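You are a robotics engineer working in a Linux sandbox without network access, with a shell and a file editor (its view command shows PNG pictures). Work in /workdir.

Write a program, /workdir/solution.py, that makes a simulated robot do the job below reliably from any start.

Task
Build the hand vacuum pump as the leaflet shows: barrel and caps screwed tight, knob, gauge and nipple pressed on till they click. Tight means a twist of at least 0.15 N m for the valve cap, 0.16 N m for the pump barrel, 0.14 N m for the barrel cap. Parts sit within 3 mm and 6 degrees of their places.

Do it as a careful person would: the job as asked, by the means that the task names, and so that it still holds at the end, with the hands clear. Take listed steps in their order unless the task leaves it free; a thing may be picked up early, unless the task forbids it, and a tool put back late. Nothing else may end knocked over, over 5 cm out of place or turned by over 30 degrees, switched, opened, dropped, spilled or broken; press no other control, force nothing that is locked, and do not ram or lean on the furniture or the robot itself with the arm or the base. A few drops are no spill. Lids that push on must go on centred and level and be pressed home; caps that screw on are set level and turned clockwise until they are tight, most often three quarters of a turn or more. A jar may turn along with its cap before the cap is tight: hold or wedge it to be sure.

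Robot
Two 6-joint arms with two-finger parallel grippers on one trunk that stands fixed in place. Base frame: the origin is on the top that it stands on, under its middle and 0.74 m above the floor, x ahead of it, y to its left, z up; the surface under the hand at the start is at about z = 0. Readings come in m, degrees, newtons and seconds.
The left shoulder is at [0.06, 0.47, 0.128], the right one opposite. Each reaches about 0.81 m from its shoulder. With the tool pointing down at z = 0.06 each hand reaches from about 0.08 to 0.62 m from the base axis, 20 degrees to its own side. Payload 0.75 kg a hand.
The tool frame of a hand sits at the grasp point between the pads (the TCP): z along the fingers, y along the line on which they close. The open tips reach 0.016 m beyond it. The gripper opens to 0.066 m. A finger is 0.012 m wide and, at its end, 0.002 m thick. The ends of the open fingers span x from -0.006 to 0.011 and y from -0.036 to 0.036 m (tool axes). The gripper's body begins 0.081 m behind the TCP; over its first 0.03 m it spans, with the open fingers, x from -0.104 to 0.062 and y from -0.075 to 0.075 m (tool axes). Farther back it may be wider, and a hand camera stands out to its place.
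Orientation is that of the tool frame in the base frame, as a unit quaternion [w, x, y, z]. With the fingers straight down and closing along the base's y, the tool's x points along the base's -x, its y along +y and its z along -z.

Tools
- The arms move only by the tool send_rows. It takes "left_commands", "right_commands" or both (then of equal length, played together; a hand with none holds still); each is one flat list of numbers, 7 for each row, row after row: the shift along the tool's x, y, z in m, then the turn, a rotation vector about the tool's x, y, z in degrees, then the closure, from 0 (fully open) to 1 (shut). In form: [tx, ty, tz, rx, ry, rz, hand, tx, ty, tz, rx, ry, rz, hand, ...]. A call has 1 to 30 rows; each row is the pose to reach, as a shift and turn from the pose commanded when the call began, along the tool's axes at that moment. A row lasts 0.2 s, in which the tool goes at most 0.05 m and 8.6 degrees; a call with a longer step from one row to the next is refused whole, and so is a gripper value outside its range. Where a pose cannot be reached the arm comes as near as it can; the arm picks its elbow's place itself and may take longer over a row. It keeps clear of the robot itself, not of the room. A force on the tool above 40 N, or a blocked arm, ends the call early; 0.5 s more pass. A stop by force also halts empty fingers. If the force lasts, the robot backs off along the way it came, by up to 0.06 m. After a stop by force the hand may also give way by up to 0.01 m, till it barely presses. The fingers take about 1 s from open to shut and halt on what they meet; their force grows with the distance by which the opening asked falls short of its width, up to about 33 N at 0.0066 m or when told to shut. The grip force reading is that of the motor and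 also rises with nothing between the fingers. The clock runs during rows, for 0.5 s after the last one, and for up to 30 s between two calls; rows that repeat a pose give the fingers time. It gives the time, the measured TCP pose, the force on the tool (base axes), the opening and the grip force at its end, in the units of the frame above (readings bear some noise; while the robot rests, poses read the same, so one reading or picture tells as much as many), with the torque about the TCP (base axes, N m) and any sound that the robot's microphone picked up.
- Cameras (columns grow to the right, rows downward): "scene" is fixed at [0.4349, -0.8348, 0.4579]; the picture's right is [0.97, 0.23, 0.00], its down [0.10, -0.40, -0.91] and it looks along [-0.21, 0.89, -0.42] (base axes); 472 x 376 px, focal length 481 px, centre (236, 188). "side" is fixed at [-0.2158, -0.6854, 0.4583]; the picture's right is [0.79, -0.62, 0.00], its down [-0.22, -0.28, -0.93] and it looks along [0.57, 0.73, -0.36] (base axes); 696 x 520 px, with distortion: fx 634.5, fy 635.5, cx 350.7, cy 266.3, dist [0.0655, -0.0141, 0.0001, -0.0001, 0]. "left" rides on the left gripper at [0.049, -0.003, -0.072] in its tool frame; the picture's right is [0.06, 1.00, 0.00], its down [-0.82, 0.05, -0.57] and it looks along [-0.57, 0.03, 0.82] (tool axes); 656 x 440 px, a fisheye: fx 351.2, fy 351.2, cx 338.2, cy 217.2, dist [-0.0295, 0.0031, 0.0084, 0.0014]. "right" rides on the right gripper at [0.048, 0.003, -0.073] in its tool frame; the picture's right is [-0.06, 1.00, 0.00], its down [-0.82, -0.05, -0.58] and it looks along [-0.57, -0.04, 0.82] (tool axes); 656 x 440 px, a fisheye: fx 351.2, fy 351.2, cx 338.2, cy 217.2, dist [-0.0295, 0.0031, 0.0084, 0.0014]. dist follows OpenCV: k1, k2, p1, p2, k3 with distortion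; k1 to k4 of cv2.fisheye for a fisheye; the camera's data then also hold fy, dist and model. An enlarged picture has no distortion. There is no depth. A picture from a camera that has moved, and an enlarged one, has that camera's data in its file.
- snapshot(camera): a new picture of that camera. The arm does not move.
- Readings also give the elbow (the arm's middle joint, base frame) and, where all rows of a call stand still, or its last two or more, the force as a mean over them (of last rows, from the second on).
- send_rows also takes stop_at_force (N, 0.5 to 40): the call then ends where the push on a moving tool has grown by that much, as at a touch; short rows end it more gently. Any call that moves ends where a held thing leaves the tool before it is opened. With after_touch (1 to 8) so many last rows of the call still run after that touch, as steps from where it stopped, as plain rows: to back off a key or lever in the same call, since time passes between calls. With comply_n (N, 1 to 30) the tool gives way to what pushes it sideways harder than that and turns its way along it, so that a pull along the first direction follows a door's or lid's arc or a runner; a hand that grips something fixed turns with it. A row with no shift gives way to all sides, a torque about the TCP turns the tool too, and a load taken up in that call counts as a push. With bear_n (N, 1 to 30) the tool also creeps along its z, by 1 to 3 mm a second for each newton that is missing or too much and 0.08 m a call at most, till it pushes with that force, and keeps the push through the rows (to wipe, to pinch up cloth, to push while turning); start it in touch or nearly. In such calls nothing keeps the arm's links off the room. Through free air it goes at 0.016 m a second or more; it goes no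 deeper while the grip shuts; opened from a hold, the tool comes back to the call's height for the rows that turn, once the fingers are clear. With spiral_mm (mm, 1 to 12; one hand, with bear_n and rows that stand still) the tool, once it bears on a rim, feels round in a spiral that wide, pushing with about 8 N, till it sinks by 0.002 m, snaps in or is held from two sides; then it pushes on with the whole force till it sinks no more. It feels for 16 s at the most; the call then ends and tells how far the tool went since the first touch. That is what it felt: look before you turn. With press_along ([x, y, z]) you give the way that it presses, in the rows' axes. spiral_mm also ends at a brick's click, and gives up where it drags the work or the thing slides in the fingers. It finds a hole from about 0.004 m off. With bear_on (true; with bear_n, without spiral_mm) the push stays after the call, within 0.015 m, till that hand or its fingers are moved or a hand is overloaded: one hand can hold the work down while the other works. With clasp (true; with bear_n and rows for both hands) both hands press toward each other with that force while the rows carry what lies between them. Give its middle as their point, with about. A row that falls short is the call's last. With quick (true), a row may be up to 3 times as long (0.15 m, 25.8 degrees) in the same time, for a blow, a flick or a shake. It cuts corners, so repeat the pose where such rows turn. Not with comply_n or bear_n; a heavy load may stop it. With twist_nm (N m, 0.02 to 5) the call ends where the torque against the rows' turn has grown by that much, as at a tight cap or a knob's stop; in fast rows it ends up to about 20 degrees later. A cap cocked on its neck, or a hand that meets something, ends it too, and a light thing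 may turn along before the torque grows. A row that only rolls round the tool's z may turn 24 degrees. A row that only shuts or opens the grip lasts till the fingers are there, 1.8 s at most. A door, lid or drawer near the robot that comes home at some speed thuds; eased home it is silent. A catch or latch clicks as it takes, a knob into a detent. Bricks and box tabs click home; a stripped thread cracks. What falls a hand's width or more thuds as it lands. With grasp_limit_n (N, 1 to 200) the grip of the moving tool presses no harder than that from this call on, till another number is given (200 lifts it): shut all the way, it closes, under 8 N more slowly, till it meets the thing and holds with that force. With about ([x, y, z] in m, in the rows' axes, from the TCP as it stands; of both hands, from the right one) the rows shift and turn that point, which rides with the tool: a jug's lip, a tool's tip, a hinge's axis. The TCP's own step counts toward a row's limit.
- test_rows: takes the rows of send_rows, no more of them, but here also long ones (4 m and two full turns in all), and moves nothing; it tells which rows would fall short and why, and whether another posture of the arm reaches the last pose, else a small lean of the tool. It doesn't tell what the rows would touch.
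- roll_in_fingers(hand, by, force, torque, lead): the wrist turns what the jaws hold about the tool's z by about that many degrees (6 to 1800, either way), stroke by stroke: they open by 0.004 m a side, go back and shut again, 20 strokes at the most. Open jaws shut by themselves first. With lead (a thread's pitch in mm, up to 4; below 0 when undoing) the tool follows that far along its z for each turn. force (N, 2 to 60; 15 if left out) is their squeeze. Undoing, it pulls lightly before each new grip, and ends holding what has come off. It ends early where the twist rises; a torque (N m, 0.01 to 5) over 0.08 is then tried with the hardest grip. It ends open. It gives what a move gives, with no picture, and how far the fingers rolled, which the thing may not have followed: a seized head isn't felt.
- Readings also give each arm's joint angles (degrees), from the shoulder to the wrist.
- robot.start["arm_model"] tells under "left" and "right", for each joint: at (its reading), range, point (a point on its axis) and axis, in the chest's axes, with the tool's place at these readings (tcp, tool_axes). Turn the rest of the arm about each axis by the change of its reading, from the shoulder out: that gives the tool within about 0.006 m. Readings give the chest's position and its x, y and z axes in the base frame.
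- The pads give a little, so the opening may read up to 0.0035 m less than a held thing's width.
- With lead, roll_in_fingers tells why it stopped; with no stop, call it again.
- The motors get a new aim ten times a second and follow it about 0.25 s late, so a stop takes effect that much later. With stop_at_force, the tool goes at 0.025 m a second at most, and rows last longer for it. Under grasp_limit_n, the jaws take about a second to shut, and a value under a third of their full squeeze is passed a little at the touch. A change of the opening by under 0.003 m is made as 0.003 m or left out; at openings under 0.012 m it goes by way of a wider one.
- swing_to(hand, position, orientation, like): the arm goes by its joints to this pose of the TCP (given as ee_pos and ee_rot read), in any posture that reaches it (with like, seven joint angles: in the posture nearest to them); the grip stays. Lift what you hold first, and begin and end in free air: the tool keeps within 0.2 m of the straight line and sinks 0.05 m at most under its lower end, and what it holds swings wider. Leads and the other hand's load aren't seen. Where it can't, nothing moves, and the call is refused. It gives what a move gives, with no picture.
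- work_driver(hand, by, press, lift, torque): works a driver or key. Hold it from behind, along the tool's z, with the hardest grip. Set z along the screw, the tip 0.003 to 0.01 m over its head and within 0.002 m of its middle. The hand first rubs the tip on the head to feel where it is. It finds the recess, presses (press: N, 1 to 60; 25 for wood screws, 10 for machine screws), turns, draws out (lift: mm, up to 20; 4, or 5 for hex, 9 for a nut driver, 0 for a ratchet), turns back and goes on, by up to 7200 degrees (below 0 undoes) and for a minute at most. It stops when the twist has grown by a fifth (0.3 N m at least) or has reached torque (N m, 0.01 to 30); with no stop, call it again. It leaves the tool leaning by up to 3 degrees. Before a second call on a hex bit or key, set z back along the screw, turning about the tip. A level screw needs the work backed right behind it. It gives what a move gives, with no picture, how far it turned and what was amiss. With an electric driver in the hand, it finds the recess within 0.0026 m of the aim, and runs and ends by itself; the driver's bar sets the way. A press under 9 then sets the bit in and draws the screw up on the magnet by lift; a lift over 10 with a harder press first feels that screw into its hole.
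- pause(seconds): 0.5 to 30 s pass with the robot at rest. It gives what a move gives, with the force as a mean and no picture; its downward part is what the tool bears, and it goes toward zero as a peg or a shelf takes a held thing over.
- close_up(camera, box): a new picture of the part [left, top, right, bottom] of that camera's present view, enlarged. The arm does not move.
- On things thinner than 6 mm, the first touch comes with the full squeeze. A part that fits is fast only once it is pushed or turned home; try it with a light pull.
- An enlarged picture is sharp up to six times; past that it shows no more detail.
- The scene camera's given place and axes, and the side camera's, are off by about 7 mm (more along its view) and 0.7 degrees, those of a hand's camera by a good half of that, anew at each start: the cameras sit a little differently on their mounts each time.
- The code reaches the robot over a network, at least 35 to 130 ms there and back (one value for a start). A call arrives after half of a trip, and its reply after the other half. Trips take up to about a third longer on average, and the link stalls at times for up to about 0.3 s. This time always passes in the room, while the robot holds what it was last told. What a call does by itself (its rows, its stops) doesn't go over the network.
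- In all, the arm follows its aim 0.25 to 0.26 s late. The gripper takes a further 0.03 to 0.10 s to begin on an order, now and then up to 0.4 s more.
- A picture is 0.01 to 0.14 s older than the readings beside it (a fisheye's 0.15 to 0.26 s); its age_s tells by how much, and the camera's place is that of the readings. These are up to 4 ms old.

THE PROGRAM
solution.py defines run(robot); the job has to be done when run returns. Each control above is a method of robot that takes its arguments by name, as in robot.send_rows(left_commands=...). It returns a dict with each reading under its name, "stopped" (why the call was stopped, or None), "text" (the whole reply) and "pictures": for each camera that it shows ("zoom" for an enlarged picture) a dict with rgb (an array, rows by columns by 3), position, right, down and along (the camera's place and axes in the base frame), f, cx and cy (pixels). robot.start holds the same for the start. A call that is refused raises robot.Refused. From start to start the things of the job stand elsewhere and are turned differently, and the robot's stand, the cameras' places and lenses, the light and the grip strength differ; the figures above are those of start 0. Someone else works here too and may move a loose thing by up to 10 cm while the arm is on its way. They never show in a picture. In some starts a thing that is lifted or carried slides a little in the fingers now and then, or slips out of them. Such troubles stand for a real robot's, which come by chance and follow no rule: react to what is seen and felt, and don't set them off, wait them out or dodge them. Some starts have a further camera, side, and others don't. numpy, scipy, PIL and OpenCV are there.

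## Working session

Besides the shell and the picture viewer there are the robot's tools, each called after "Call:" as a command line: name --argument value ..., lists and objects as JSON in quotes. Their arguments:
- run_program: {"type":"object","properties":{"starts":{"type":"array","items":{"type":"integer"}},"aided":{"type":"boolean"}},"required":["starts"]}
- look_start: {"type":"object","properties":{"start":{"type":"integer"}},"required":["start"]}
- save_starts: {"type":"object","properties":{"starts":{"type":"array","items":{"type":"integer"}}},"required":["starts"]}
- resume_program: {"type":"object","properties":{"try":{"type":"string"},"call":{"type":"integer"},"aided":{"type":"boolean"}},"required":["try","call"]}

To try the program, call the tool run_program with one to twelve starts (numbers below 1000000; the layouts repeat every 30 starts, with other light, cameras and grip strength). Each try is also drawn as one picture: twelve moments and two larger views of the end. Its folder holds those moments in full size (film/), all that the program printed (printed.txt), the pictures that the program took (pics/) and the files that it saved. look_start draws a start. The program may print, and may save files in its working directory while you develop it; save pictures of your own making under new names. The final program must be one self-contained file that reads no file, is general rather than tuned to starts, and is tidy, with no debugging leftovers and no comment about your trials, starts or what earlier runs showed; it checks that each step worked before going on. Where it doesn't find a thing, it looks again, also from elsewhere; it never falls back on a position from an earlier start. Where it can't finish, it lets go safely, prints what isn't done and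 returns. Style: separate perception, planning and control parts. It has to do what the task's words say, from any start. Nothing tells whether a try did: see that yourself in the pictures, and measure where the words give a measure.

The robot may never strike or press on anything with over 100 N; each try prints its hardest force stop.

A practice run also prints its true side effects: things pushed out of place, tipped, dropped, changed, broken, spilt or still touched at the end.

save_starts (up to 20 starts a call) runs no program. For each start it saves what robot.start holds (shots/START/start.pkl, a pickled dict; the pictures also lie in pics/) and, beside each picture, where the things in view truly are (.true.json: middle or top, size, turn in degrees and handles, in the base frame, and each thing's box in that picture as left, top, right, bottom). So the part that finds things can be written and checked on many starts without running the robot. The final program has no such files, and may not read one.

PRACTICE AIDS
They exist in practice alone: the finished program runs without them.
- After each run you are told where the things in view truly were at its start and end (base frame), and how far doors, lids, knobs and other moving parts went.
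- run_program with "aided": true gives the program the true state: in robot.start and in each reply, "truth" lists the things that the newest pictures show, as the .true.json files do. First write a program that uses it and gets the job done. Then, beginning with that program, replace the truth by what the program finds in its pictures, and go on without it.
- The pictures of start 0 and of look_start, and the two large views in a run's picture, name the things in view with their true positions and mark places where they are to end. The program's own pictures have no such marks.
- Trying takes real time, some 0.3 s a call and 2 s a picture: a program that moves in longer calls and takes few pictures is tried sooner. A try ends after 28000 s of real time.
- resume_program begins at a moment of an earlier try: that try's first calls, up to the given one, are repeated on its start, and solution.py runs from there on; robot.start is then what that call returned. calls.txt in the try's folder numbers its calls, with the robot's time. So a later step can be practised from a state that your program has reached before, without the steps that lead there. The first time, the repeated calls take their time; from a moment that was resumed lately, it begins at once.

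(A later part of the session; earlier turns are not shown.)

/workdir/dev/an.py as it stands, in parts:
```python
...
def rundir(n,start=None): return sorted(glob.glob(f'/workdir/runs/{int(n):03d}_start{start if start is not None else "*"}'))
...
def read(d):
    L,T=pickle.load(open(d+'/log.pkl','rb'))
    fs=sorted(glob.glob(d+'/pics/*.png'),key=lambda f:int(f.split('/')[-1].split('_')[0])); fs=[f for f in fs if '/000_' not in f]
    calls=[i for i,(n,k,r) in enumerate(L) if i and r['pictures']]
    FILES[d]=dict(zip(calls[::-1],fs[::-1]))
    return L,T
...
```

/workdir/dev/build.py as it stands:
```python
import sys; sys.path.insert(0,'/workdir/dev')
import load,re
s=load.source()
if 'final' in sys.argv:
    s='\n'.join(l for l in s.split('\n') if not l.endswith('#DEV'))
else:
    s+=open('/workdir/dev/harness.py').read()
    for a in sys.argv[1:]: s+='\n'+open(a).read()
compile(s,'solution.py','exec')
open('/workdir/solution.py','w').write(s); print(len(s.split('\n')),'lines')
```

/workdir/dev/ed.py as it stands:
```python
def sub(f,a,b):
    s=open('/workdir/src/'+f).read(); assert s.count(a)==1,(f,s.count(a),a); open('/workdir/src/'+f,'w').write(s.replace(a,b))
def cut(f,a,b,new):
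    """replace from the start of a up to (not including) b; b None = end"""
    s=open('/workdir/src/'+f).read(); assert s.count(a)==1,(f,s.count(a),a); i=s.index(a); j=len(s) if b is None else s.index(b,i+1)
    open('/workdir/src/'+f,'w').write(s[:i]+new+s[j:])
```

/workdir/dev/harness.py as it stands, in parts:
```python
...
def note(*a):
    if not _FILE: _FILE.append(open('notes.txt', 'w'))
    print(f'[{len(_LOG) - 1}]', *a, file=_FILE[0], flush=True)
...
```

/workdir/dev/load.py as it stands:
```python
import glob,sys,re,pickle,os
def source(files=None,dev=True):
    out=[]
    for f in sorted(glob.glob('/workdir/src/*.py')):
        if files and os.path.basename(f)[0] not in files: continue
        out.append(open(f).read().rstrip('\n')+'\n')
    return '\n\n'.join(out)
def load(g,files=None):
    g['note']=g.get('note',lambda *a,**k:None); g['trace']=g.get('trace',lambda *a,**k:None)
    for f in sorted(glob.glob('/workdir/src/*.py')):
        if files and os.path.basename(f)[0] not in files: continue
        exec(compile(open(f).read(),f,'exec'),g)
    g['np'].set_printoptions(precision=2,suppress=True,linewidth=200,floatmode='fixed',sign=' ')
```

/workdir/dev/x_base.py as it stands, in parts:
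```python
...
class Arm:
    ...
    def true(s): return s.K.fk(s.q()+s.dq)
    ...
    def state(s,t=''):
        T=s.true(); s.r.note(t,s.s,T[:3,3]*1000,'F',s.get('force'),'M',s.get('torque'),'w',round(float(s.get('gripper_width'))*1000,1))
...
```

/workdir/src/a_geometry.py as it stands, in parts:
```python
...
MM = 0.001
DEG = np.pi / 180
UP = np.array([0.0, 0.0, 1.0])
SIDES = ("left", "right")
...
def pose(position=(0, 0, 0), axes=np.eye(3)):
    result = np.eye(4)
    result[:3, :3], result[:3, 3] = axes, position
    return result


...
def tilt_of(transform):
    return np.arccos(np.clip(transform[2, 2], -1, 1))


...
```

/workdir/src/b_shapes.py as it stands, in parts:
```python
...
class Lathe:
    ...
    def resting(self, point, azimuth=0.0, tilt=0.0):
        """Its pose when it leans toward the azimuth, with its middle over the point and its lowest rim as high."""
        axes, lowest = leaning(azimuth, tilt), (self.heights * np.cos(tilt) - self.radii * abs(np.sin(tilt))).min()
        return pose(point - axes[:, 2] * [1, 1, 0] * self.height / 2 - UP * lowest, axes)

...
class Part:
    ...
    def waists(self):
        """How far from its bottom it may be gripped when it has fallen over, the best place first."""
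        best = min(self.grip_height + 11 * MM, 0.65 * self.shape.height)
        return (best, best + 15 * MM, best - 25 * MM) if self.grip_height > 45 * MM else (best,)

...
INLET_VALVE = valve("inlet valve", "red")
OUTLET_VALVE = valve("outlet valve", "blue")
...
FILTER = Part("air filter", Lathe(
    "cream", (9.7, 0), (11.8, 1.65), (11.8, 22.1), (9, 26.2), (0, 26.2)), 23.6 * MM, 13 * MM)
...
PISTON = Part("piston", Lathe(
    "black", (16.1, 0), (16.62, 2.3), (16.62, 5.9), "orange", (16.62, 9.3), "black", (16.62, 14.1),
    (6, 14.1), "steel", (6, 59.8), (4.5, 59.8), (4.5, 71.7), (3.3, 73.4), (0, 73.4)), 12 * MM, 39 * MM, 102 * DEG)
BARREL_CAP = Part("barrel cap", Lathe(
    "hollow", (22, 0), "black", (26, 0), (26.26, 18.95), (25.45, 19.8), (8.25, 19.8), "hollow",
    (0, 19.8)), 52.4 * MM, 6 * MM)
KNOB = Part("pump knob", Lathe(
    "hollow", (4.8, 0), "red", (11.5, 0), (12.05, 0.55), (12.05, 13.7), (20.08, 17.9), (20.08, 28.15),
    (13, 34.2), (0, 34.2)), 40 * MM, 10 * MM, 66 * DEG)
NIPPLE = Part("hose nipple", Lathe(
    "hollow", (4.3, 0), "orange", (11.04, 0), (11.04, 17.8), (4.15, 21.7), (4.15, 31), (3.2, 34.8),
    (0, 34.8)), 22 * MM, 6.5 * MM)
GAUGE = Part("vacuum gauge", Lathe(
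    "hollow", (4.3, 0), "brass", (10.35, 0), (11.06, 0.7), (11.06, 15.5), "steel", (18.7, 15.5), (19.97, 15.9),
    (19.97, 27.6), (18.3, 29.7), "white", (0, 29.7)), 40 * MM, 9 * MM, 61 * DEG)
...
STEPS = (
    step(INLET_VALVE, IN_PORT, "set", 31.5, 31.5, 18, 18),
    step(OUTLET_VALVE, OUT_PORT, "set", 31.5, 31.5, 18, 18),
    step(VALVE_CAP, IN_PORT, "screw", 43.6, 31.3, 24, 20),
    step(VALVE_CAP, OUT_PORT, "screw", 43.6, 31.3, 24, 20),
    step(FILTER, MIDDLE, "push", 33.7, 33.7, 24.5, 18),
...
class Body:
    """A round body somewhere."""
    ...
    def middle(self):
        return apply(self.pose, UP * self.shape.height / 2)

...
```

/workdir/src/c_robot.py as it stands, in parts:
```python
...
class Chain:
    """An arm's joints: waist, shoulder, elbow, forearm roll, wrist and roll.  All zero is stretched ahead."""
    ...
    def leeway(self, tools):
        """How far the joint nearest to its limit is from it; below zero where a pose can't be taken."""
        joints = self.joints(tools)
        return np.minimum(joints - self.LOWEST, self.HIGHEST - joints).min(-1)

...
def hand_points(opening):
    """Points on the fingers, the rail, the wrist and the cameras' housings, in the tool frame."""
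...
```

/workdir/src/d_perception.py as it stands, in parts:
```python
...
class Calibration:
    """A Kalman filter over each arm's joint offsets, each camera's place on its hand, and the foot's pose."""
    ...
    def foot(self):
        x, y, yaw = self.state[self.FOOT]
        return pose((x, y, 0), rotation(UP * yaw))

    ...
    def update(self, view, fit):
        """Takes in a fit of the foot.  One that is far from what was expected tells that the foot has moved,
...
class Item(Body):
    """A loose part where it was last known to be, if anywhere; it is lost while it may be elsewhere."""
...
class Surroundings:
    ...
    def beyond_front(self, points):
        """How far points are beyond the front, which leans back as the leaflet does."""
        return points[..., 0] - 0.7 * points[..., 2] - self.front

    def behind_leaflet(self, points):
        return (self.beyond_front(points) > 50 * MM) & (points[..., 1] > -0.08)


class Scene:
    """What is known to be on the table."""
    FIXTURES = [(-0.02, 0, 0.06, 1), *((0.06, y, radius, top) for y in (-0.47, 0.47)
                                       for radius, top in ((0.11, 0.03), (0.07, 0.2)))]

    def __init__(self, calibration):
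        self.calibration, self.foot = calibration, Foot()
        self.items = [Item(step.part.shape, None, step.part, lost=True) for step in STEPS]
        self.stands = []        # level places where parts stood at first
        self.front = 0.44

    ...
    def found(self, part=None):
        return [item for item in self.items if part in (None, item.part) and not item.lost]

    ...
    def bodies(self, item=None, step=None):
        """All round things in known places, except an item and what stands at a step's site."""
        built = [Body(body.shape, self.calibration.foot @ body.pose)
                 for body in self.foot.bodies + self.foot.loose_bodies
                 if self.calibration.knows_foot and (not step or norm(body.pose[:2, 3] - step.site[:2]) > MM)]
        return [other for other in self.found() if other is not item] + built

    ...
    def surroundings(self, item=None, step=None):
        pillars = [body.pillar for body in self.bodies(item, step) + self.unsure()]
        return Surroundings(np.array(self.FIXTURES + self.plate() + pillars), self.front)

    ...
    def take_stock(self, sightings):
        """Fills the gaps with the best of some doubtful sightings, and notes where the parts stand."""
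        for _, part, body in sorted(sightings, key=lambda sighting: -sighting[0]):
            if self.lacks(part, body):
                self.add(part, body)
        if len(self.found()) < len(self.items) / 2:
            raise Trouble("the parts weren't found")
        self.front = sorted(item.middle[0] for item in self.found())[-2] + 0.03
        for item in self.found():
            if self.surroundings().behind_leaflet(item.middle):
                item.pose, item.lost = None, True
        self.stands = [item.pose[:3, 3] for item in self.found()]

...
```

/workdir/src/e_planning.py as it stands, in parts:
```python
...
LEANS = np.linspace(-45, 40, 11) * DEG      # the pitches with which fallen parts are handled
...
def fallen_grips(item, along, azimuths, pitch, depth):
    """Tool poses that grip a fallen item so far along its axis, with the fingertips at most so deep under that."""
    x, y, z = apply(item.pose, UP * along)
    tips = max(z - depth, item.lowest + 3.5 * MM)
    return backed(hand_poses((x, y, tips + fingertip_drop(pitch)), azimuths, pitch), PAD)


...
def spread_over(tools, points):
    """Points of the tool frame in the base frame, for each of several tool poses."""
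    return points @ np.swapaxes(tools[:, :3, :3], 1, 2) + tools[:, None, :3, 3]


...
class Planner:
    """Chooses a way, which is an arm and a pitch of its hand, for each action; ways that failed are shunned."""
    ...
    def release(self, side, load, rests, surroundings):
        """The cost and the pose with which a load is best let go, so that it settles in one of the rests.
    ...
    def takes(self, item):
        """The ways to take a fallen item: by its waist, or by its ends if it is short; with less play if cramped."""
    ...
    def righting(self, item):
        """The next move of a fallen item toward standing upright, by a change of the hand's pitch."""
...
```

```bash
cd /workdir; ls runs/041_start1006 | head -20; cat runs/041_start1006/printed.txt; wc -l runs/041_start1006/calls.txt; tail -n 330 runs/041_start1006/calls.txt | cut -c1-200 | head -90
```

```text
calls.txt
film
film.png
pics
printed.txt
solution.py
Stopped, since no arm can stand the piston up.  Not done: piston, barrel cap, pump knob, hose nipple, vacuum gauge.
815 runs/041_start1006/calls.txt
486 712.8 s snapshot
487 716.8 s close_up
488 717.2 s close_up
489 717.7 s close_up
490 718.0 s close_up
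491 718.6 s close_up
492 719.0 s close_up
493 719.5 s close_up
494 719.9 s close_up
495 720.5 s close_up
496 720.9 s close_up
497 730.8 s send_rows
498 736.2 s send_rows
499 737.2 s pause
500 737.3 s snapshot
501 737.6 s close_up
502 739.6 s send_rows
503 740.8 s pause
504 740.9 s snapshot
505 741.1 s close_up
506 743.0 s send_rows
507 744.3 s send_rows
508 745.5 s send_rows
509 746.5 s send_rows
510 747.5 s send_rows
511 749.1 s send_rows
512 751.1 s send_rows
513 757.7 s send_rows
514 761.3 s send_rows
515 762.4 s pause
516 762.5 s snapshot
517 762.6 s close_up
518 764.8 s send_rows
519 765.9 s send_rows
520 766.9 s send_rows
521 767.9 s send_rows
522 768.9 s send_rows
523 769.6 s send_rows
524 770.8 s send_rows
525 773.8 s send_rows
526 778.9 s send_rows
527 780.2 s send_rows
528 781.2 s pause
529 781.3 s snapshot
530 785.4 s close_up
531 785.8 s close_up
532 786.3 s close_up
533 786.7 s close_up
534 787.2 s close_up
535 787.7 s close_up
536 790.5 s send_rows
537 794.0 s send_rows
538 799.7 s send_rows
539 800.8 s pause
540 800.9 s snapshot
541 801.1 s close_up
542 803.1 s send_rows
543 804.1 s pause
544 804.2 s snapshot
545 804.5 s close_up
546 805.8 s send_rows
547 807.1 s send_rows
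548 808.3 s send_rows
549 809.3 s send_rows
550 810.3 s send_rows
551 812.0 s send_rows
552 814.2 s send_rows
553 817.4 s send_rows
554 818.5 s pause
555 818.6 s snapshot
556 818.8 s close_up
557 821.0 s send_rows
558 822.1 s pause
559 822.1 s snapshot
560 825.7 s send_rows
561 826.8 s pause
562 826.9 s snapshot
563 828.3 s pause
564 833.3 s send_rows
565 834.4 s pause
566 834.5 s snapshot
567 834.6 s close_up
568 836.8 s send_rows
569 837.8 s send_rows
570 838.8 s send_rows
571 839.7 s send_rows
572 840.7 s send_rows
573 841.5 s send_rows
574 842.7 s send_rows
575 845.2 s send_rows
```

View /workdir/runs/041_start1006/film.png

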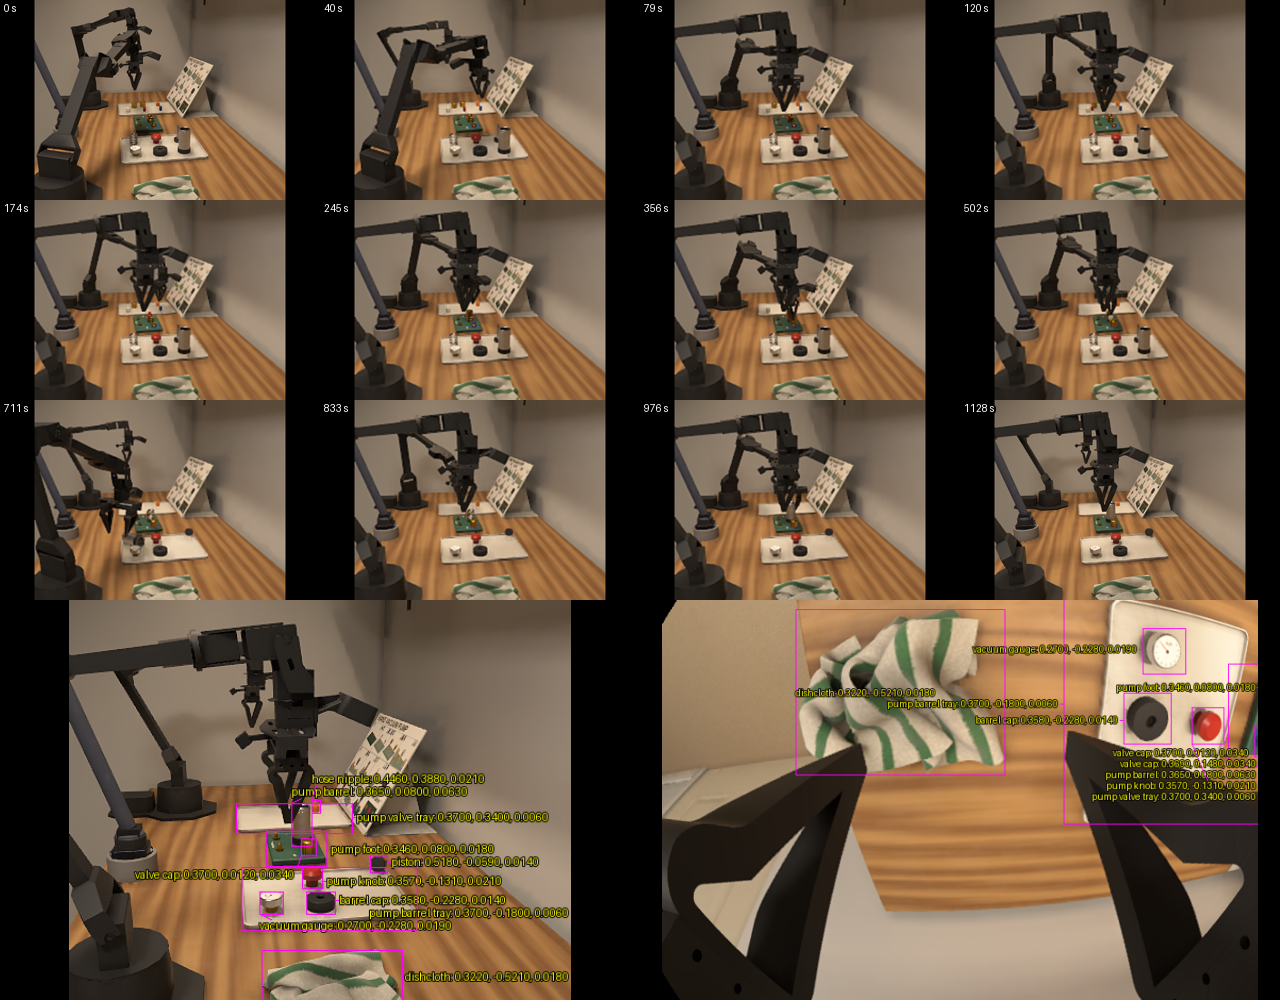

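```bash
cd /workdir; sed -n 452,490p runs/041_start1006/calls.txt | tr '\n' ';'; echo; sed -n 715,815p runs/041_start1006/calls.txt | tr '\n' ';'; echo; ls runs/041_start1006/pics | grep -v zoom | grep png | tail -60 | tr '\n' ' '; cat dev/montage.py
```

```text
452 657.7 s close_up;453 658.2 s close_up;454 658.5 s close_up;455 675.1 s send_rows;456 677.9 s send_rows;457 679.0 s pause;458 679.0 s snapshot;459 679.3 s close_up;460 680.9 s send_rows;461 682.0 s pause;462 682.0 s snapshot;463 682.3 s close_up;464 683.9 s send_rows;465 685.5 s send_rows;466 686.6 s send_rows;467 687.6 s send_rows;468 688.6 s send_rows;469 690.3 s send_rows;470 692.5 s send_rows;471 695.5 s send_rows;472 696.5 s pause;473 696.6 s snapshot;474 696.7 s close_up;475 698.9 s send_rows;476 700.0 s send_rows;477 701.0 s send_rows;478 702.0 s send_rows;479 702.9 s send_rows;480 703.7 s send_rows;481 704.7 s send_rows;482 707.3 s send_rows;483 710.9 s send_rows;484 711.7 s send_rows;485 712.8 s pause;486 712.8 s snapshot;487 716.8 s close_up;488 717.2 s close_up;489 717.7 s close_up;490 718.0 s close_up;
715 1042.0 s snapshot;716 1045.5 s close_up;717 1045.9 s close_up;718 1046.4 s close_up;719 1046.7 s close_up;720 1047.2 s close_up;721 1047.6 s close_up;722 1048.1 s close_up;723 1048.4 s close_up;724 1048.9 s close_up;725 1049.2 s close_up;726 1049.6 s close_up;727 1052.4 s send_rows;728 1053.5 s pause;729 1053.6 s snapshot;730 1057.5 s close_up;731 1057.8 s close_up;732 1058.2 s close_up;733 1058.5 s close_up;734 1058.9 s close_up;735 1059.3 s close_up;736 1059.8 s close_up;737 1060.2 s close_up;738 1060.6 s close_up;739 1061.0 s close_up;740 1061.3 s close_up;741 1064.2 s send_rows;742 1065.2 s pause;743 1065.3 s snapshot;744 1069.0 s close_up;745 1069.5 s close_up;746 1070.0 s close_up;747 1070.4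 s close_up;748 1070.9 s close_up;749 1071.3 s close_up;750 1071.8 s close_up;751 1072.3 s close_up;752 1072.8 s close_up;753 1073.1 s close_up;754 1073.4 s close_up;755 1073.7 s close_up;756 1076.5 s send_rows;757 1077.6 s pause;758 1077.7 s snapshot;759 1081.8 s close_up;760 1082.1 s close_up;761 1082.6 s close_up;762 1082.9 s close_up;763 1083.4 s close_up;764 1083.8 s close_up;765 1084.3 s close_up;766 1084.7 s close_up;767 1085.4 s close_up;768 1085.8 s close_up;769 1086.1 s close_up;770 1089.0 s send_rows;771 1090.1 s pause;772 1090.2 s snapshot;773 1093.8 s close_up;774 1094.3 s close_up;775 1094.7 s close_up;776 1095.1 s close_up;777 1095.5 s close_up;778 1095.8 s close_up;779 1096.3 s close_up;780 1096.6 s close_up;781 1097.0 s close_up;782 1097.5 s close_up;783 1097.8 s close_up;784 1098.1 s close_up;785 1101.0 s send_rows;786 1102.1 s pause;787 1102.2 s snapshot;788 1106.0 s close_up;789 1106.4 s close_up;790 1106.9 s close_up;791 1107.2 s close_up;792 1107.7 s close_up;793 1108.0 s close_up;794 1108.5 s close_up;795 1108.9 s close_up;796 1109.4 s close_up;797 1109.8 s close_up;798 1110.2 s close_up;799 1110.5 s close_up;800 1113.2 s send_rows;801 1114.2 s pause;802 1114.3 s snapshot;803 1118.4 s close_up;804 1118.7 s close_up;805 1119.1 s close_up;806 1119.5 s close_up;807 1120.0 s close_up;808 1120.6 s close_up;809 1121.2 s close_up;810 1121.6 s close_up;811 1122.0 s close_up;812 1122.4 s close_up;813 1122.7 s close_up;814 1123.0 s close_up;815 1127.8 s send_rows;
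269_left.png 278_left.png 282_left.png 295_left.png 300_left.png 336_left.png 341_left.png 345_left.png 355_left.png 359_left.png 369_left.png 374_left.png 393_left.png 398_left.png 402_left.png 413_left.png 417_left.png 428_left.png 435_right.png 439_right.png 452_right.png 458_left.png 464_right.png 480_right.png 489_right.png 492_right.png 496_right.png 505_right.png 509_right.png 520_right.png 534_right.png 548_right.png 552_right.png 565_right.png 578_right.png 590_left.png 594_left.png 605_left.png 609_left.png 612_left.png 617_left.png 628_left.png 633_left.png 637_left.png 648_left.png 652_left.png 669_left.png 674_left.png 706_left.png 711_right.png 725_right.png 740_right.png 756_right.png 770_right.png 784_right.png 798_right.png 813_right.png 828_right.png 843_right.png 858_right.png import pickle, numpy as np, cv2, sys
def load(i): return pickle.load(open(f'/workdir/shots/{i}/start.pkl','rb'))
for cam in ['scene','left','right','side']:
  for part in range(2):
    ims=[]
    for i in range(part*15,part*15+15):
        d=load(i)
        im=d['pictures'][cam]['rgb'] if cam in d['pictures'] else np.zeros((10,10,3),np.uint8)
        im=cv2.resize(im,(480,int(480*0.72)),interpolation=cv2.INTER_AREA).copy()
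        cv2.putText(im,str(i),(5,25),0,0.9,(0,255,255),2)
        ims.append(im)
    ims.append(ims[0]*0)
    m=np.vstack([np.hstack(ims[r*4:r*4+4]) for r in range(4)])
    cv2.imwrite(f'dev/img/m_{cam}{part}.png',m[:,:,::-1])
for i in range(30):
    d=load(i)
    print(i,[(c,p['rgb'].shape[:2],np.round(p['position'],2).tolist(),p['f']) for c,p in d['pictures'].items() if c in('scene','side')], d['left_ee_pos'],d['right_ee_pos'], d['pictures']['left']['rgb'].shape, d['pictures']['left']['f'], d['arm_model']['left']['point'][1])
```

```bash
cd /workdir; cp solution.py dev/final_041.py; mkdir -p dev/v041; cp src/*.py dev/v041/; python3 - <<'EOF'
import cv2, numpy as np
d='runs/041_start1006/pics/'
names=['435_right','439_right','452_right','464_right','480_right','489_right','711_right','725_right','858_right']
ims=[]
for n in names:
    im=cv2.resize(cv2.imread(d+n+'.png'),(520,350),interpolation=cv2.INTER_AREA); cv2.putText(im,n,(5,20),0,0.6,(0,255,255),2); ims.append(im)
cv2.imwrite('dev/img/a.png',np.vstack([np.hstack(ims[r*3:r*3+3]) for r in range(3)]))
EOF
python3 dev/build.py
```

```text
2258 lines
```

View /workdir/dev/img/a.png

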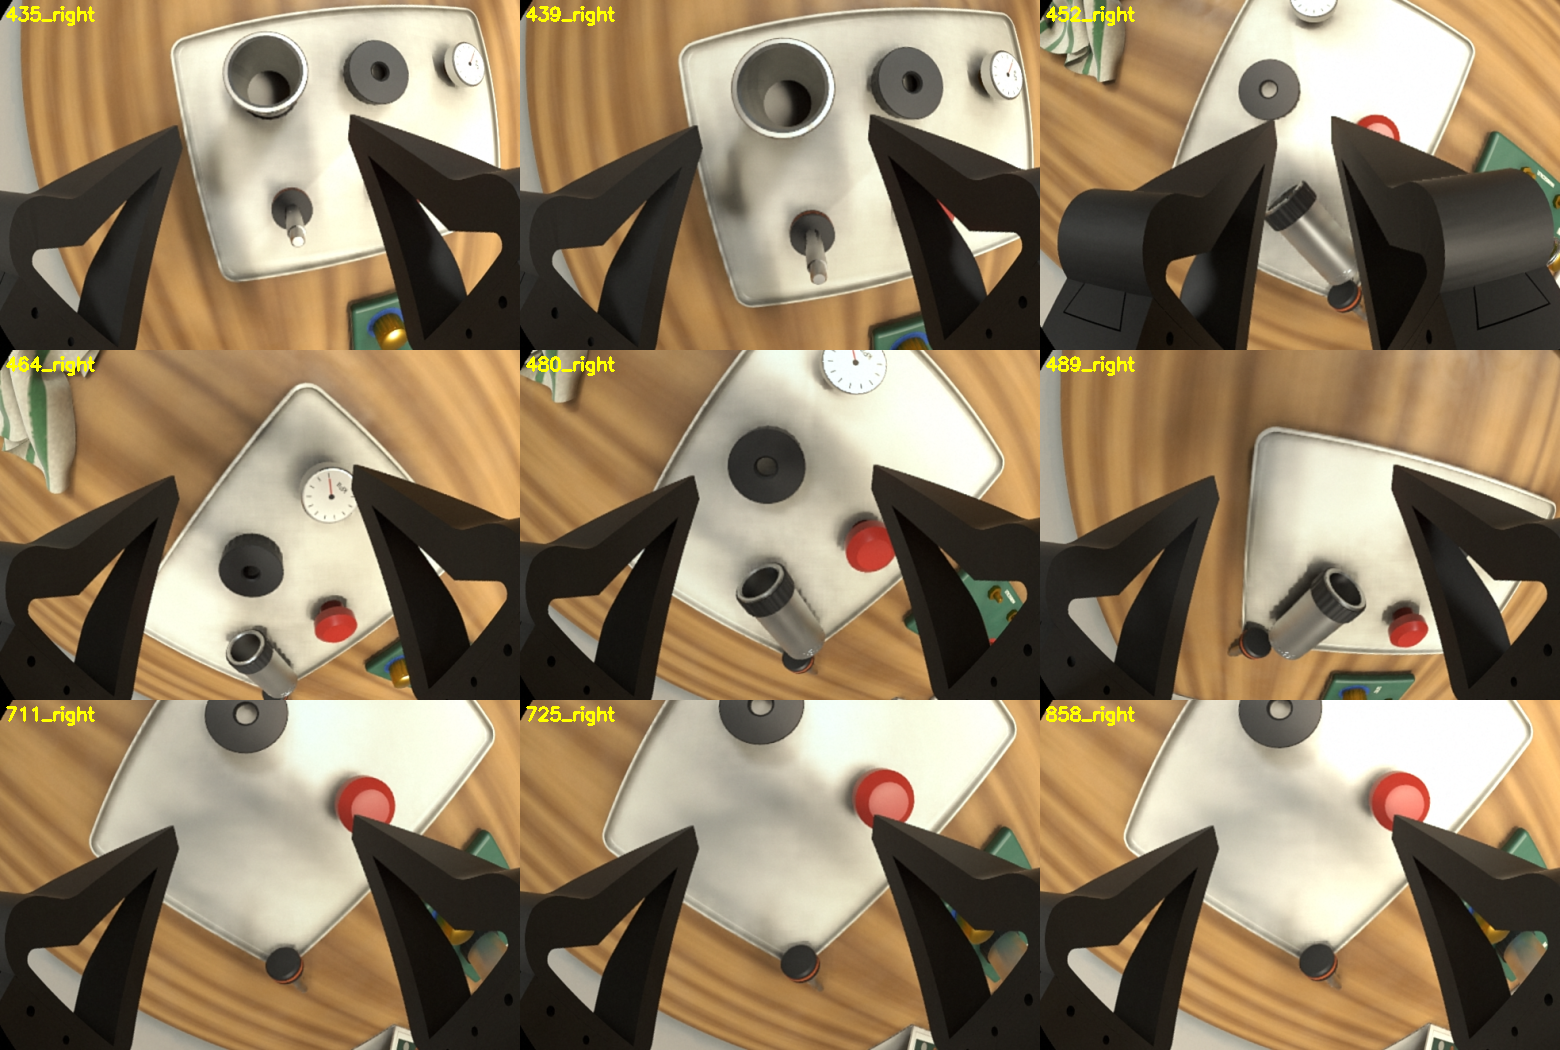

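Call:
run_program --starts '[1006]' --aided true

```text
start 1006: the program ran to its end; ended at 1001 s after 678 calls; force stops 0; side effects: none; picture: runs/042_start1006/film.png
truly, at the start (base frame, m): pump foot middle [0.346, 0.08, 0.018], turned -89.0 degrees; air filter middle [0.27, 0.292, 0.017], turned -90.0 degrees; inlet valve middle [0.358, 0.292, 0.017], turned -90.0 degrees; outlet valve middle [0.446, 0.292, 0.017], turned -90.0 degrees; piston spring middle [0.27, -0.132, 0.025], turned -90.0 degrees; piston middle [0.446, -0.132, 0.041], turned -90.0 degrees; valve cap middle [0.309, 0.372, 0.019], turned -19.0 degrees; valve cap middle [0.358, 0.388, 0.019], turned -90.0 degrees; pump barrel middle [0.446, -0.228, 0.049], turned -90.0 degrees; barrel cap middle [0.358, -0.228, 0.014], turned -90.0 degrees; pump knob middle [0.358, -0.132, 0.021], turned -90.0 degrees; vacuum gauge middle [0.27, -0.228, 0.019], turned -90.0 degrees; hose nipple middle [0.446, 0.388, 0.021], turned -90.0 degrees; pump barrel tray middle [0.37, -0.18, 0.006], turned -90.0 degrees; pump valve tray middle [0.37, 0.34, 0.006], turned -90.0 degrees; hand pump leaflet middle [0.627, 0.36, 0.133], turned -90.0 degrees
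truly, at the end (base frame, m): pump foot middle [0.346, 0.08, 0.018], turned -90.0 degrees; air filter middle [0.366, 0.081, 0.031], turned -142.0 degrees; inlet valve middle [0.369, 0.148, 0.031], turned -163.0 degrees; outlet valve middle [0.37, 0.012, 0.031], turned -51.0 degrees; piston spring middle [0.365, 0.08, 0.055], turned -149.0 degrees; piston middle [0.365, 0.08, 0.113], turned -34.0 degrees; valve cap middle [0.369, 0.148, 0.034], turned -130.0 degrees; valve cap middle [0.37, 0.012, 0.034], turned -106.0 degrees; pump barrel middle [0.365, 0.08, 0.063], turned 83.0 degrees; barrel cap middle [0.365, 0.08, 0.106], turned -93.0 degrees; pump knob middle [0.365, 0.08, 0.153], turned -110.0 degrees; vacuum gauge middle [0.309, 0.04, 0.039], turned 65.0 degrees; hose nipple middle [0.309, 0.118, 0.042], turned 178.0 degrees; dishcloth middle [0.322, -0.521, 0.018], its own corners [[0.313, -0.433, 0.003], [0.255, -0.556, 0.001], [0.365, -0.616, 0.001], [0.408, -0.407, 0.001]], 29% lying open; pump valve tray middle [0.37, 0.34, 0.006], turned -90.0 degrees; pump barrel tray middle [0.37, -0.18, 0.006], turned -90.0 degrees
```

```bash
cd /workdir; cat dev/rp.py; python3 - <<'EOF'
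import json,glob,collections
import numpy as np
names=collections.Counter()
for i in range(30):
    T={}
    for f in glob.glob(f'shots/{i}/pics/*.true.json'):
        j=json.load(open(f))
        for t in (j if isinstance(j,list) else j.get('things',j)):
            T[t['name']]=t
    names.update(T.keys())
    L=T.get('hand pump leaflet'); V=T.get('pump valve tray')
    if i==0: print(L); print(V)
    if L and V: print(i, np.round(L['centre'],3), L.get('yaw'), 'tray', np.round(V['centre'],3), 'dy %.3f dx %.3f'%(L['centre'][1]-V['centre'][1], L['centre'][0]-V['centre'][0]))
print(names)
EOF
```

```text
# replays righting from the true end state of a run
from an import *
import time
PARTS={s.part.name:s.part for s in STEPS}
def scene_from(d, done):
    L,T=read(d); start=L[0][2]
    chains={s:Chain(start,s) for s in SIDES}; cal=Calibration(chains); sc=Scene(cal); sc.items=[]
    first,last={}, {}
    for n,k,r in L:
        ts=[t for t in r.get('truth',[]) or [] if t['name'] in PARTS or t['name']=='pump foot']
        for t in ts:
            if n=='start' or len(first)<40: first.setdefault((t['name'],round(t['centre'][1],1)),t)
        for name in {t['name'] for t in ts}: last[name]=[t for t in ts if t['name']==name]
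    f=last['pump foot'][0]; cal.state[24:]=[*f['centre'][:2],f['yaw']*DEG]; cal.covariance[24:,24:]*=1e-6
    for st in STEPS[:done]: sc.foot.bodies.append(Body(st.part.shape,pose(st.site+UP*st.home)))
    for name,ts in last.items():
        for t in ts:
            if name in PARTS and t['tilt']<5 and norm(np.array(t['centre'][:2])-f['centre'][:2])>0.1:
                sc.items.append(Item(PARTS[name].shape,pose(np.array(t['centre'])-UP*PARTS[name].shape.height/2),PARTS[name]))
    sc.stands=[np.array([*t['centre'][:2],0.004]) for t in first.values() if t['name'] in PARTS and t['centre'][2]<0.05 and norm(np.array(t['centre'][:2])-f['centre'][:2])>0.1]
    return sc
if __name__=='__main__':
  for start,done,part,mid,axis in [(104,3,VALVE_CAP,(294,261,20),(-.42,.91,0)),(111,3,VALVE_CAP,(414,192,20),(.41,.9,0)),(107,10,NIPPLE,(383,-105,29),(.96,.28,0))]:
    sc=scene_from(rundir(31,start)[0],done)
    it=Item(part.shape,pose(np.array(mid)*MM-UP*part.shape.height/2),part).turned_to(unit(np.array(axis,float))); sc.items.append(it)
    pl=Planner(sc,None); t=time.time()
    try:
        p=pl.righting(it); print(start,p.way[0],p.way[1]/DEG,'cost',p.cost,p.part is part,p.release[:3,3]/MM,tilt_of(p.release)/DEG, time.time()-t)
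        print('  held',held_pose(p.grip,it)[:3,2:].T, 'tool pitch', pitch_of(p.release@inv(held_pose(p.grip,it)))/DEG)
    except Trouble as e: print(start,e, sorted(t.cost for t in pl.takes(it))[:3], len(pl.free_stands(part,it)))
{'name': 'hand pump leaflet', 'centre': [0.627, 0.26, 0.133], 'size': [0.42, 0.193, 0.265], 'yaw': -90.0, 'tilt': 0, 'foot_top_z': [0.0, 0.265], 'box': [105, 212, 605, 510]}
{'name': 'pump valve tray', 'centre': [0.362, 0.205, 0.006], 'size': [0.22, 0.3, 0.011], 'yaw': -91.0, 'tilt': 0, 'foot_top_z': [0.0, 0.011], 'box': [151, -137, 551, 209]}
0 [0.627 0.26  0.133] -90.0 tray [0.362 0.205 0.006] dy 0.055 dx 0.265
1 [0.627 0.21  0.133] -90.0 tray [0.37  0.19  0.006] dy 0.020 dx 0.257
2 [0.627 0.16  0.133] -90.0 tray [0.37  0.14  0.006] dy 0.020 dx 0.257
4 [0.577 0.26  0.133] -90.0 tray [0.32  0.24  0.006] dy 0.020 dx 0.257
5 [0.627 0.36  0.133] -90.0 tray [0.37  0.34  0.006] dy 0.020 dx 0.257
6 [0.582 0.233 0.133] -91.0 tray [0.303 0.228 0.006] dy 0.005 dx 0.279
7 [0.627 0.21  0.133] -90.0 tray [0.37  0.19  0.006] dy 0.020 dx 0.257
8 [0.577 0.26  0.133] -90.0 tray [0.32  0.24  0.006] dy 0.020 dx 0.257
9 [0.583 0.271 0.133] -91.0 tray [0.296 0.225 0.006] dy 0.046 dx 0.287
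10 [0.627 0.31  0.133] -90.0 tray [0.368 0.261 0.006] dy 0.049 dx 0.259
11 [0.627 0.36  0.133] -90.0 tray [0.37  0.34  0.006] dy 0.020 dx 0.257
12 [0.632 0.267 0.133] -91.0 tray [0.353 0.226 0.006] dy 0.041 dx 0.279
13 [0.585 0.237 0.133] -90.0 tray [0.32  0.24  0.006] dy -0.003 dx 0.265
15 [0.627 0.21  0.133] -90.0 tray [0.37  0.19  0.006] dy 0.020 dx 0.257
16 [0.627 0.36  0.133] -90.0 tray [0.37  0.34  0.006] dy 0.020 dx 0.257
17 [0.577 0.26  0.133] -90.0 tray [0.317 0.239 0.006] dy 0.021 dx 0.260
18 [0.627 0.21  0.133] -90.0 tray [0.362 0.196 0.006] dy 0.014 dx 0.265
19 [0.631 0.158 0.133] -90.0 tray [0.364 0.134 0.006] dy 0.024 dx 0.267
20 [0.582 0.27  0.133] -90.0 tray [0.32  0.24  0.006] dy 0.030 dx 0.262
21 [0.627 0.16  0.133] -90.0 tray [0.368 0.136 0.006] dy 0.024 dx 0.259
22 [0.627 0.16  0.133] -90.0 tray [0.37  0.14  0.006] dy 0.020 dx 0.257
23 [0.577 0.26  0.133] -90.0 tray [0.311 0.242 0.006] dy 0.018 dx 0.266
24 [0.577 0.26  0.133] -90.0 tray [0.32  0.24  0.006] dy 0.020 dx 0.257
25 [0.625 0.331 0.133] -88.0 tray [0.354 0.255 0.006] dy 0.076 dx 0.271
26 [0.577 0.21  0.133] -90.0 tray [0.32  0.19  0.006] dy 0.020 dx 0.257
27 [0.577 0.26  0.133] -90.0 tray [0.314 0.244 0.006] dy 0.016 dx 0.263
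28 [0.579 0.216 0.133] -89.0 tray [0.302 0.196 0.006] dy 0.020 dx 0.277
29 [0.581 0.247 0.133] -91.0 tray [0.306 0.245 0.006] dy 0.002 dx 0.275
Counter({'pump foot': 30, 'air filter': 30, 'inlet valve': 30, 'outlet valve': 30, 'piston spring': 30, 'piston': 30, 'valve cap': 30, 'pump barrel': 30, 'barrel cap': 30, 'pump knob': 30, 'vacuum gauge': 30, 'hose nipple': 30, 'pump valve tray': 30, 'pump barrel tray': 30, 'hand pump leaflet': 28, 'dishcloth': 2})
```

```bash
cd /workdir/dev; cat > rp6.py <<'EOF'
from rp import *
import collections
d=rundir(42,1006)[0]
L,T=read(d); start=L[0][2]
chains={s:Chain(start,s) for s in SIDES}; cal=Calibration(chains); sc=Scene(cal); sc.items=[]
cal.state[24:]=[0.346,0.08,-89*DEG]; cal.covariance[24:,24:]*=1e-6
for st in STEPS[:7]: sc.foot.bodies.append(Body(st.part.shape,pose(st.site+UP*st.home)))
for part,x,y in [(BARREL_CAP,.358,-.228),(KNOB,.357,-.131),(GAUGE,.27,-.228),(NIPPLE,.446,.388)]:
    sc.items.append(Item(part.shape,pose((x,y,.004)),part))
sc.stands=[np.array([x,y,.004]) for x in (.27,.358,.446) for y in (.292,.388,-.132,-.228)]
sc.front=0.476
if hasattr(sc,'edge'): sc.edge=0.292-0.23
for az in (30,45,60,75,90):
    it=Item(PISTON.shape,PISTON.shape.resting(np.array([.518,-.059,0.0]),az*DEG,PISTON.lying),PISTON); sc.items.append(it)
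    pl=Planner(sc,None)
    try:
        p=pl.righting(it); print(az,p.way[0],'pitch %.0f'%(p.way[1]/DEG),'cost %.1f'%p.cost,p.release[:3,3]/MM,tilt_of(p.release)/DEG)
    except Trouble as e:
        print(az,e, sorted(t.cost for t in pl.takes(it))[:3])
        sur=sc.surroundings(it)
        for pitch in LEANS[-3:]:
            g=fallen_grips(it,PISTON.waists[0],it.azimuth,pitch,9*MM); pts=spread_over(g,hand_points(PISTON.opening))
            print('   pitch %.0f leeway %.0f behind leaflet %s'%(pitch/DEG,chains['right'].leeway(g)[0]/DEG,sur.behind_leaflet(pts).any()))
    sc.items.remove(it)
EOF
OMP_NUM_THREADS=1 python3 rp6.py
```

```text
30 no arm can stand the piston up [np.float64(inf), np.float64(inf), np.float64(inf)]
   pitch 23 leeway 20 behind leaflet True
   pitch 32 leeway 14 behind leaflet True
   pitch 40 leeway 1 behind leaflet True
45 no arm can stand the piston up [np.float64(inf), np.float64(inf), np.float64(inf)]
   pitch 23 leeway 20 behind leaflet True
   pitch 32 leeway 13 behind leaflet True
   pitch 40 leeway -2 behind leaflet True
60 no arm can stand the piston up [np.float64(inf), np.float64(inf), np.float64(inf)]
   pitch 23 leeway 20 behind leaflet True
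   pitch 32 leeway 17 behind leaflet True
   pitch 40 leeway 5 behind leaflet True
75 no arm can stand the piston up [np.float64(inf), np.float64(inf), np.float64(inf)]
   pitch 23 leeway 17 behind leaflet True
   pitch 32 leeway 21 behind leaflet True
   pitch 40 leeway 17 behind leaflet True
90 no arm can stand the piston up [np.float64(inf), np.float64(inf), np.float64(inf)]
   pitch 23 leeway 12 behind leaflet True
   pitch 32 leeway 17 behind leaflet True
   pitch 40 leeway 19 behind leaflet True
```

```bash
cd /workdir; grep -n "front\|behind_leaflet" src/*.py; cat dev/mc4.py; cat dev/slip.py
```

```text
src/d_perception.py:397:    front: float                # the x that the hands had better stay short of; the leaflet's stand rises beyond it
src/d_perception.py:399:    def beyond_front(self, points):
src/d_perception.py:400:        """How far points are beyond the front, which leans back as the leaflet does."""
src/d_perception.py:401:        return points[..., 0] - 0.7 * points[..., 2] - self.front
src/d_perception.py:403:    def behind_leaflet(self, points):
src/d_perception.py:404:        return (self.beyond_front(points) > 50 * MM) & (points[..., 1] > -0.08)
src/d_perception.py:416:        self.front = 0.44
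src/d_perception.py:446:        return Surroundings(np.array(self.FIXTURES + self.plate() + pillars), self.front)
src/d_perception.py:453:                or self.surroundings().behind_leaflet(body.middle))
src/d_perception.py:470:        self.front = sorted(item.middle[0] for item in self.found())[-2] + 0.03
src/d_perception.py:472:            if self.surroundings().behind_leaflet(item.middle):
src/e_planning.py:63:    return np.maximum.reduce([surroundings.beyond_front(points).max(1),
src/e_planning.py:78:        collides = (room < 0.3 * MM) | (points[..., 2].min(1) < MM) | surroundings.behind_leaflet(points).any(1)
src/g_job.py:179:        note('STOCK front %.3f' % self.scene.front, [(i.part.name, 'LOST' if i.lost else nearest_truth(i)[5:]) for i in self.scene.items])  #DEV
# simulates chains of righting moves on random drops, with the part settling as planned
from rp import *
import sys,glob
rng=np.random.default_rng(int(sys.argv[1])+20)
ds=sorted(glob.glob('/workdir/runs/037_start*')+glob.glob('/workdir/runs/039_start*'))
res=collections.Counter(); cases=[]
for d in ds[int(sys.argv[1])::2]:
    L,T=read(d); start=L[0][2]
    first={}
    for n,k,r in L[:60]:
        for t in r.get('truth',[]) or []:
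            if t['name'] in PARTS or t['name']=='pump foot':
                if not any(u['name']==t['name'] and norm(np.array(u['centre'])-t['centre'])<0.03 for u in first.values()): first[len(first)]=t
    f=[t for t in first.values() if t['name']=='pump foot'][0]
    for done in list(range(12))*int(sys.argv[2]):
        part=STEPS[done].part
        chains={s:Chain(start,s) for s in SIDES}; cal=Calibration(chains); sc=Scene(cal); sc.items=[]
        cal.state[24:]=[*f['centre'][:2],f['yaw']*DEG]; cal.covariance[24:,24:]*=1e-6
        for st in STEPS[:done]: sc.foot.bodies.append(Body(st.part.shape,pose(st.site+UP*st.home)))
        ts=[t for t in first.values() if t['name'] in PARTS]
        sc.stands=[np.array([*t['centre'][:2],0.004]) for t in ts]
        sc.front=sorted(s[0] for s in sc.stands)[-2]+0.03
        origin=None
        for k,st in enumerate(STEPS):
            t=next((t for t in ts if t['name']==st.part.name),None)
            if t is None: continue
            ts.remove(t)
            if k==done: origin=np.array(t['centre'])
            if k>done: sc.items.append(Item(st.part.shape,pose([*t['centre'][:2],0.004]),st.part))
        if origin is None: continue
        site=sc.site(STEPS[done],0)[:3,3]
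        for _ in range(200):
            p=origin+(site-origin)*rng.random()**1.5+rng.normal(0,0.04,3); p[2]=0.001
            it=Item(part.shape,part.shape.resting(p,rng.random()*2*np.pi,part.lying if rng.random()<0.8 or part.reversible or part is PISTON else np.pi),part)
            prof=np.vstack([spokes(r,5*MM)*r+UP*h for r,h in zip(part.shape.radii,part.shape.heights)])
            pts=apply(it.pose,prof)
            loc=apply(inv(cal.foot),pts)
            if (abs(loc[:,:2])<PLATE[:2]).all(1).any(): continue
            if clearance(pts[None],np.array([b.pillar for b in sc.bodies()]))[0]<1*MM: continue
            if sc.surroundings().behind_leaflet(pts).any(): continue
            break
        sc.items.append(it); pl=Planner(sc,None); moves=[]; t0=time.process_time(); head='%s %d %s %s %.0f'%(d[-8:],done,part.name,(it.middle/MM).round(),tilt_of(it.pose)/DEG)
        if min(t.cost for t in pl.takes(it))==np.inf:
            gap=norm(np.maximum(0,abs(loc[:,:2])-PLATE[:2]),axis=1).min()
            near=min(((clearance(pts[None],np.array([b.pillar]))[0],round(b.pillar[3]/MM)) for b in sc.bodies(it)))
            ax=apply(inv(cal.foot),[it.middle,it.middle+it.axis]); 
            print(head,'gap %.0f near %.0f top %d'%(gap/MM,near[0]/MM,near[1]),'local',(ax[0]/MM).round(),(ax[1]-ax[0]).round(2),flush=True); res['none']+=1
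            cases.append((sc,it))
        else:
            rests=pl.rests(part,it); takes=[t for t in sorted(pl.takes(it),key=lambda t:t.cost) if t.cost<np.inf]
            ok=next((k for k,t in enumerate(takes) if pl.release(t.way[0],replace(it,pose=held_pose(t.grip,it)),rests,sc.surroundings(it))[0]<np.inf),None)
            res['ok' if ok is not None else 'norelease']+=1
            if ok is None or ok>100: print(head,'RELEASE',ok,len(takes),'stands',len(pl.free_stands(part,it)),[(t.way[0],round(t.way[1]/DEG),t.part.shape is part.shape) for t in takes[:4]],flush=True)
print(res)

pickle.dump([(c[0].calibration.state,[(i.part.name,i.pose) for i in c[0].items],len(c[0].foot.bodies)-5,c[0].stands,c[0].front) for c in cases],open('/tmp/cases%s.pkl'%sys.argv[1],'wb'))
# emulates slips out of the fingers during carries, while the hand moves
SLIP_RATE, SLIP_SEED = 0.36, 1
_call, _RNG, _DONE, _KEEP = Arm.call, [], set(), []
def _call2(self, control, **k):
    if not _RNG: _RNG.append(np.random.default_rng(int(abs(sum(self.robot.start['left_ee_pos'])) * 1e4) + SLIP_SEED))
    rng, key = _RNG[0], self.side + '_commands'
    if control == 'send_rows' and self.load and id(self.load) not in _DONE:
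        rows = np.array(k[key]).reshape(-1, 7)
        if len(rows) > 7 and norm(rows[-1, :3]) > 0.06:
            _DONE.add(id(self.load)); _KEEP.append(self.load)
            tag = (self.load.part.name, len(self.scene_ref.foot.bodies))
            if tag not in _DONE and rng.random() < SLIP_RATE * (1.6 if self.load.part is BARREL else 1):
                _DONE.add(tag)
                n = min(len(rows), rng.integers(5, 9)) if rng.random() < 0.8 else rng.integers(4, len(rows) + 1)
                rows = rows[:n]; rows[-2:, 6] = np.clip(1 - (self.opening + 8 * MM) / FULL_OPENING, 0, 1)
                _call(self, control, **{key: rows.ravel().tolist()})
                reply = dict(_call(self, control, **{key: [0, 0, 0, 0, 0, 0, 1.0]}))
                note('SLIP', self.load.part.name, n, reply[self.side + '_ee_pos'])
                reply['stopped'] = 'the held thing left the tool'
                return reply
    return _call(self, control, **k)
Arm.call = _call2
_arms_init = Arms.__init__
def _arms_init2(self, robot, scene):
    _arms_init(self, robot, scene)
    for arm in self: arm.scene_ref = scene
Arms.__init__ = _arms_init2
```

```bash
cat > /tmp/e1.py <<'EOF'
from ed import *
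cut('d_perception.py', "    front: float                # the x that", "\n\nclass Scene:", '''    corner: tuple               # the x and y beyond which the hands come near the leaflet and its stand

    def near_leaflet(self, points):
        """How far points are in the zone beyond the corner, whose front leans back as the leaflet does."""
        return np.minimum(points[..., 0] - 0.7 * points[..., 2] - self.corner[0], points[..., 1] - self.corner[1])

    def behind_leaflet(self, points):
        return self.near_leaflet(points) > 50 * MM
''')
sub('d_perception.py', "        self.front = 0.44\n", "        self.corner = (0.44, -np.inf)\n")
sub('d_perception.py', "pillars), self.front)", "pillars), self.corner)")
sub('d_perception.py', '''        """Fills the gaps with the best of some doubtful sightings, and notes where the parts stand."""
''', '''        """Fills the gaps with the best of some doubtful sightings, and notes where the parts stand.
        The leaflet stands behind the tray of the valves and the filter."""
''')
sub('d_perception.py', """        self.front = sorted(item.middle[0] for item in self.found())[-2] + 0.03
""", """        row = [item.middle[1] for item in self.found() if item.part in (INLET_VALVE, OUTLET_VALVE, FILTER)]
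        self.corner = (sorted(item.middle[0] for item in self.found())[-2] + 0.03, min(row, default=-np.inf) - 0.23)
""")
sub('e_planning.py', "surroundings.beyond_front(points)", "surroundings.near_leaflet(points)")
sub('g_job.py', "note('STOCK front %.3f' % self.scene.front,", "note('STOCK corner %.3f %.3f' % self.scene.corner,")
EOF
cd /workdir/dev; PYTHONPATH=. python3 /tmp/e1.py; sed -n 392,420p ../src/d_perception.py; grep -n "behind_leaflet\|is_taken" ../src/*.py
```

```text
@dataclass
class Surroundings:
    pillars: np.ndarray         # upright cylinders to keep clear of, as rows of x, y, radius and top
    corner: tuple               # the x and y beyond which the hands come near the leaflet and its stand

    def near_leaflet(self, points):
        """How far points are in the zone beyond the corner, whose front leans back as the leaflet does."""
        return np.minimum(points[..., 0] - 0.7 * points[..., 2] - self.corner[0], points[..., 1] - self.corner[1])

    def behind_leaflet(self, points):
        return self.near_leaflet(points) > 50 * MM


class Scene:
    """What is known to be on the table."""
    FIXTURES = [(-0.02, 0, 0.06, 1), *((0.06, y, radius, top) for y in (-0.47, 0.47)
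                                       for radius, top in ((0.11, 0.03), (0.07, 0.2)))]

    def __init__(self, calibration):
        self.calibration, self.foot = calibration, Foot()
        self.items = [Item(step.part.shape, None, step.part, lost=True) for step in STEPS]
        self.stands = []        # level places where parts stood at first
        self.corner = (0.44, -np.inf)

    def site(self, step, height, azimuth=0.0):
        """The pose of a part at a step's site."""
        return pose(apply(self.calibration.foot, step.site + UP * height), rotation(UP * azimuth))
../src/d_perception.py:257:        if len(chosen) < 5 and not scene.is_taken(body) and not any(
../src/d_perception.py:403:    def behind_leaflet(self, points):
../src/d_perception.py:448:    def is_taken(self, body):
../src/d_perception.py:453:                or self.surroundings().behind_leaflet(body.middle))
../src/d_perception.py:474:            if self.surroundings().behind_leaflet(item.middle):
../src/e_planning.py:78:        collides = (room < 0.3 * MM) | (points[..., 2].min(1) < MM) | surroundings.behind_leaflet(points).any(1)
../src/g_job.py:139:        return self.scene.is_taken(body) or view.shows(body.outline(view.eye).points, others).mean() < 0.5 or any(
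```

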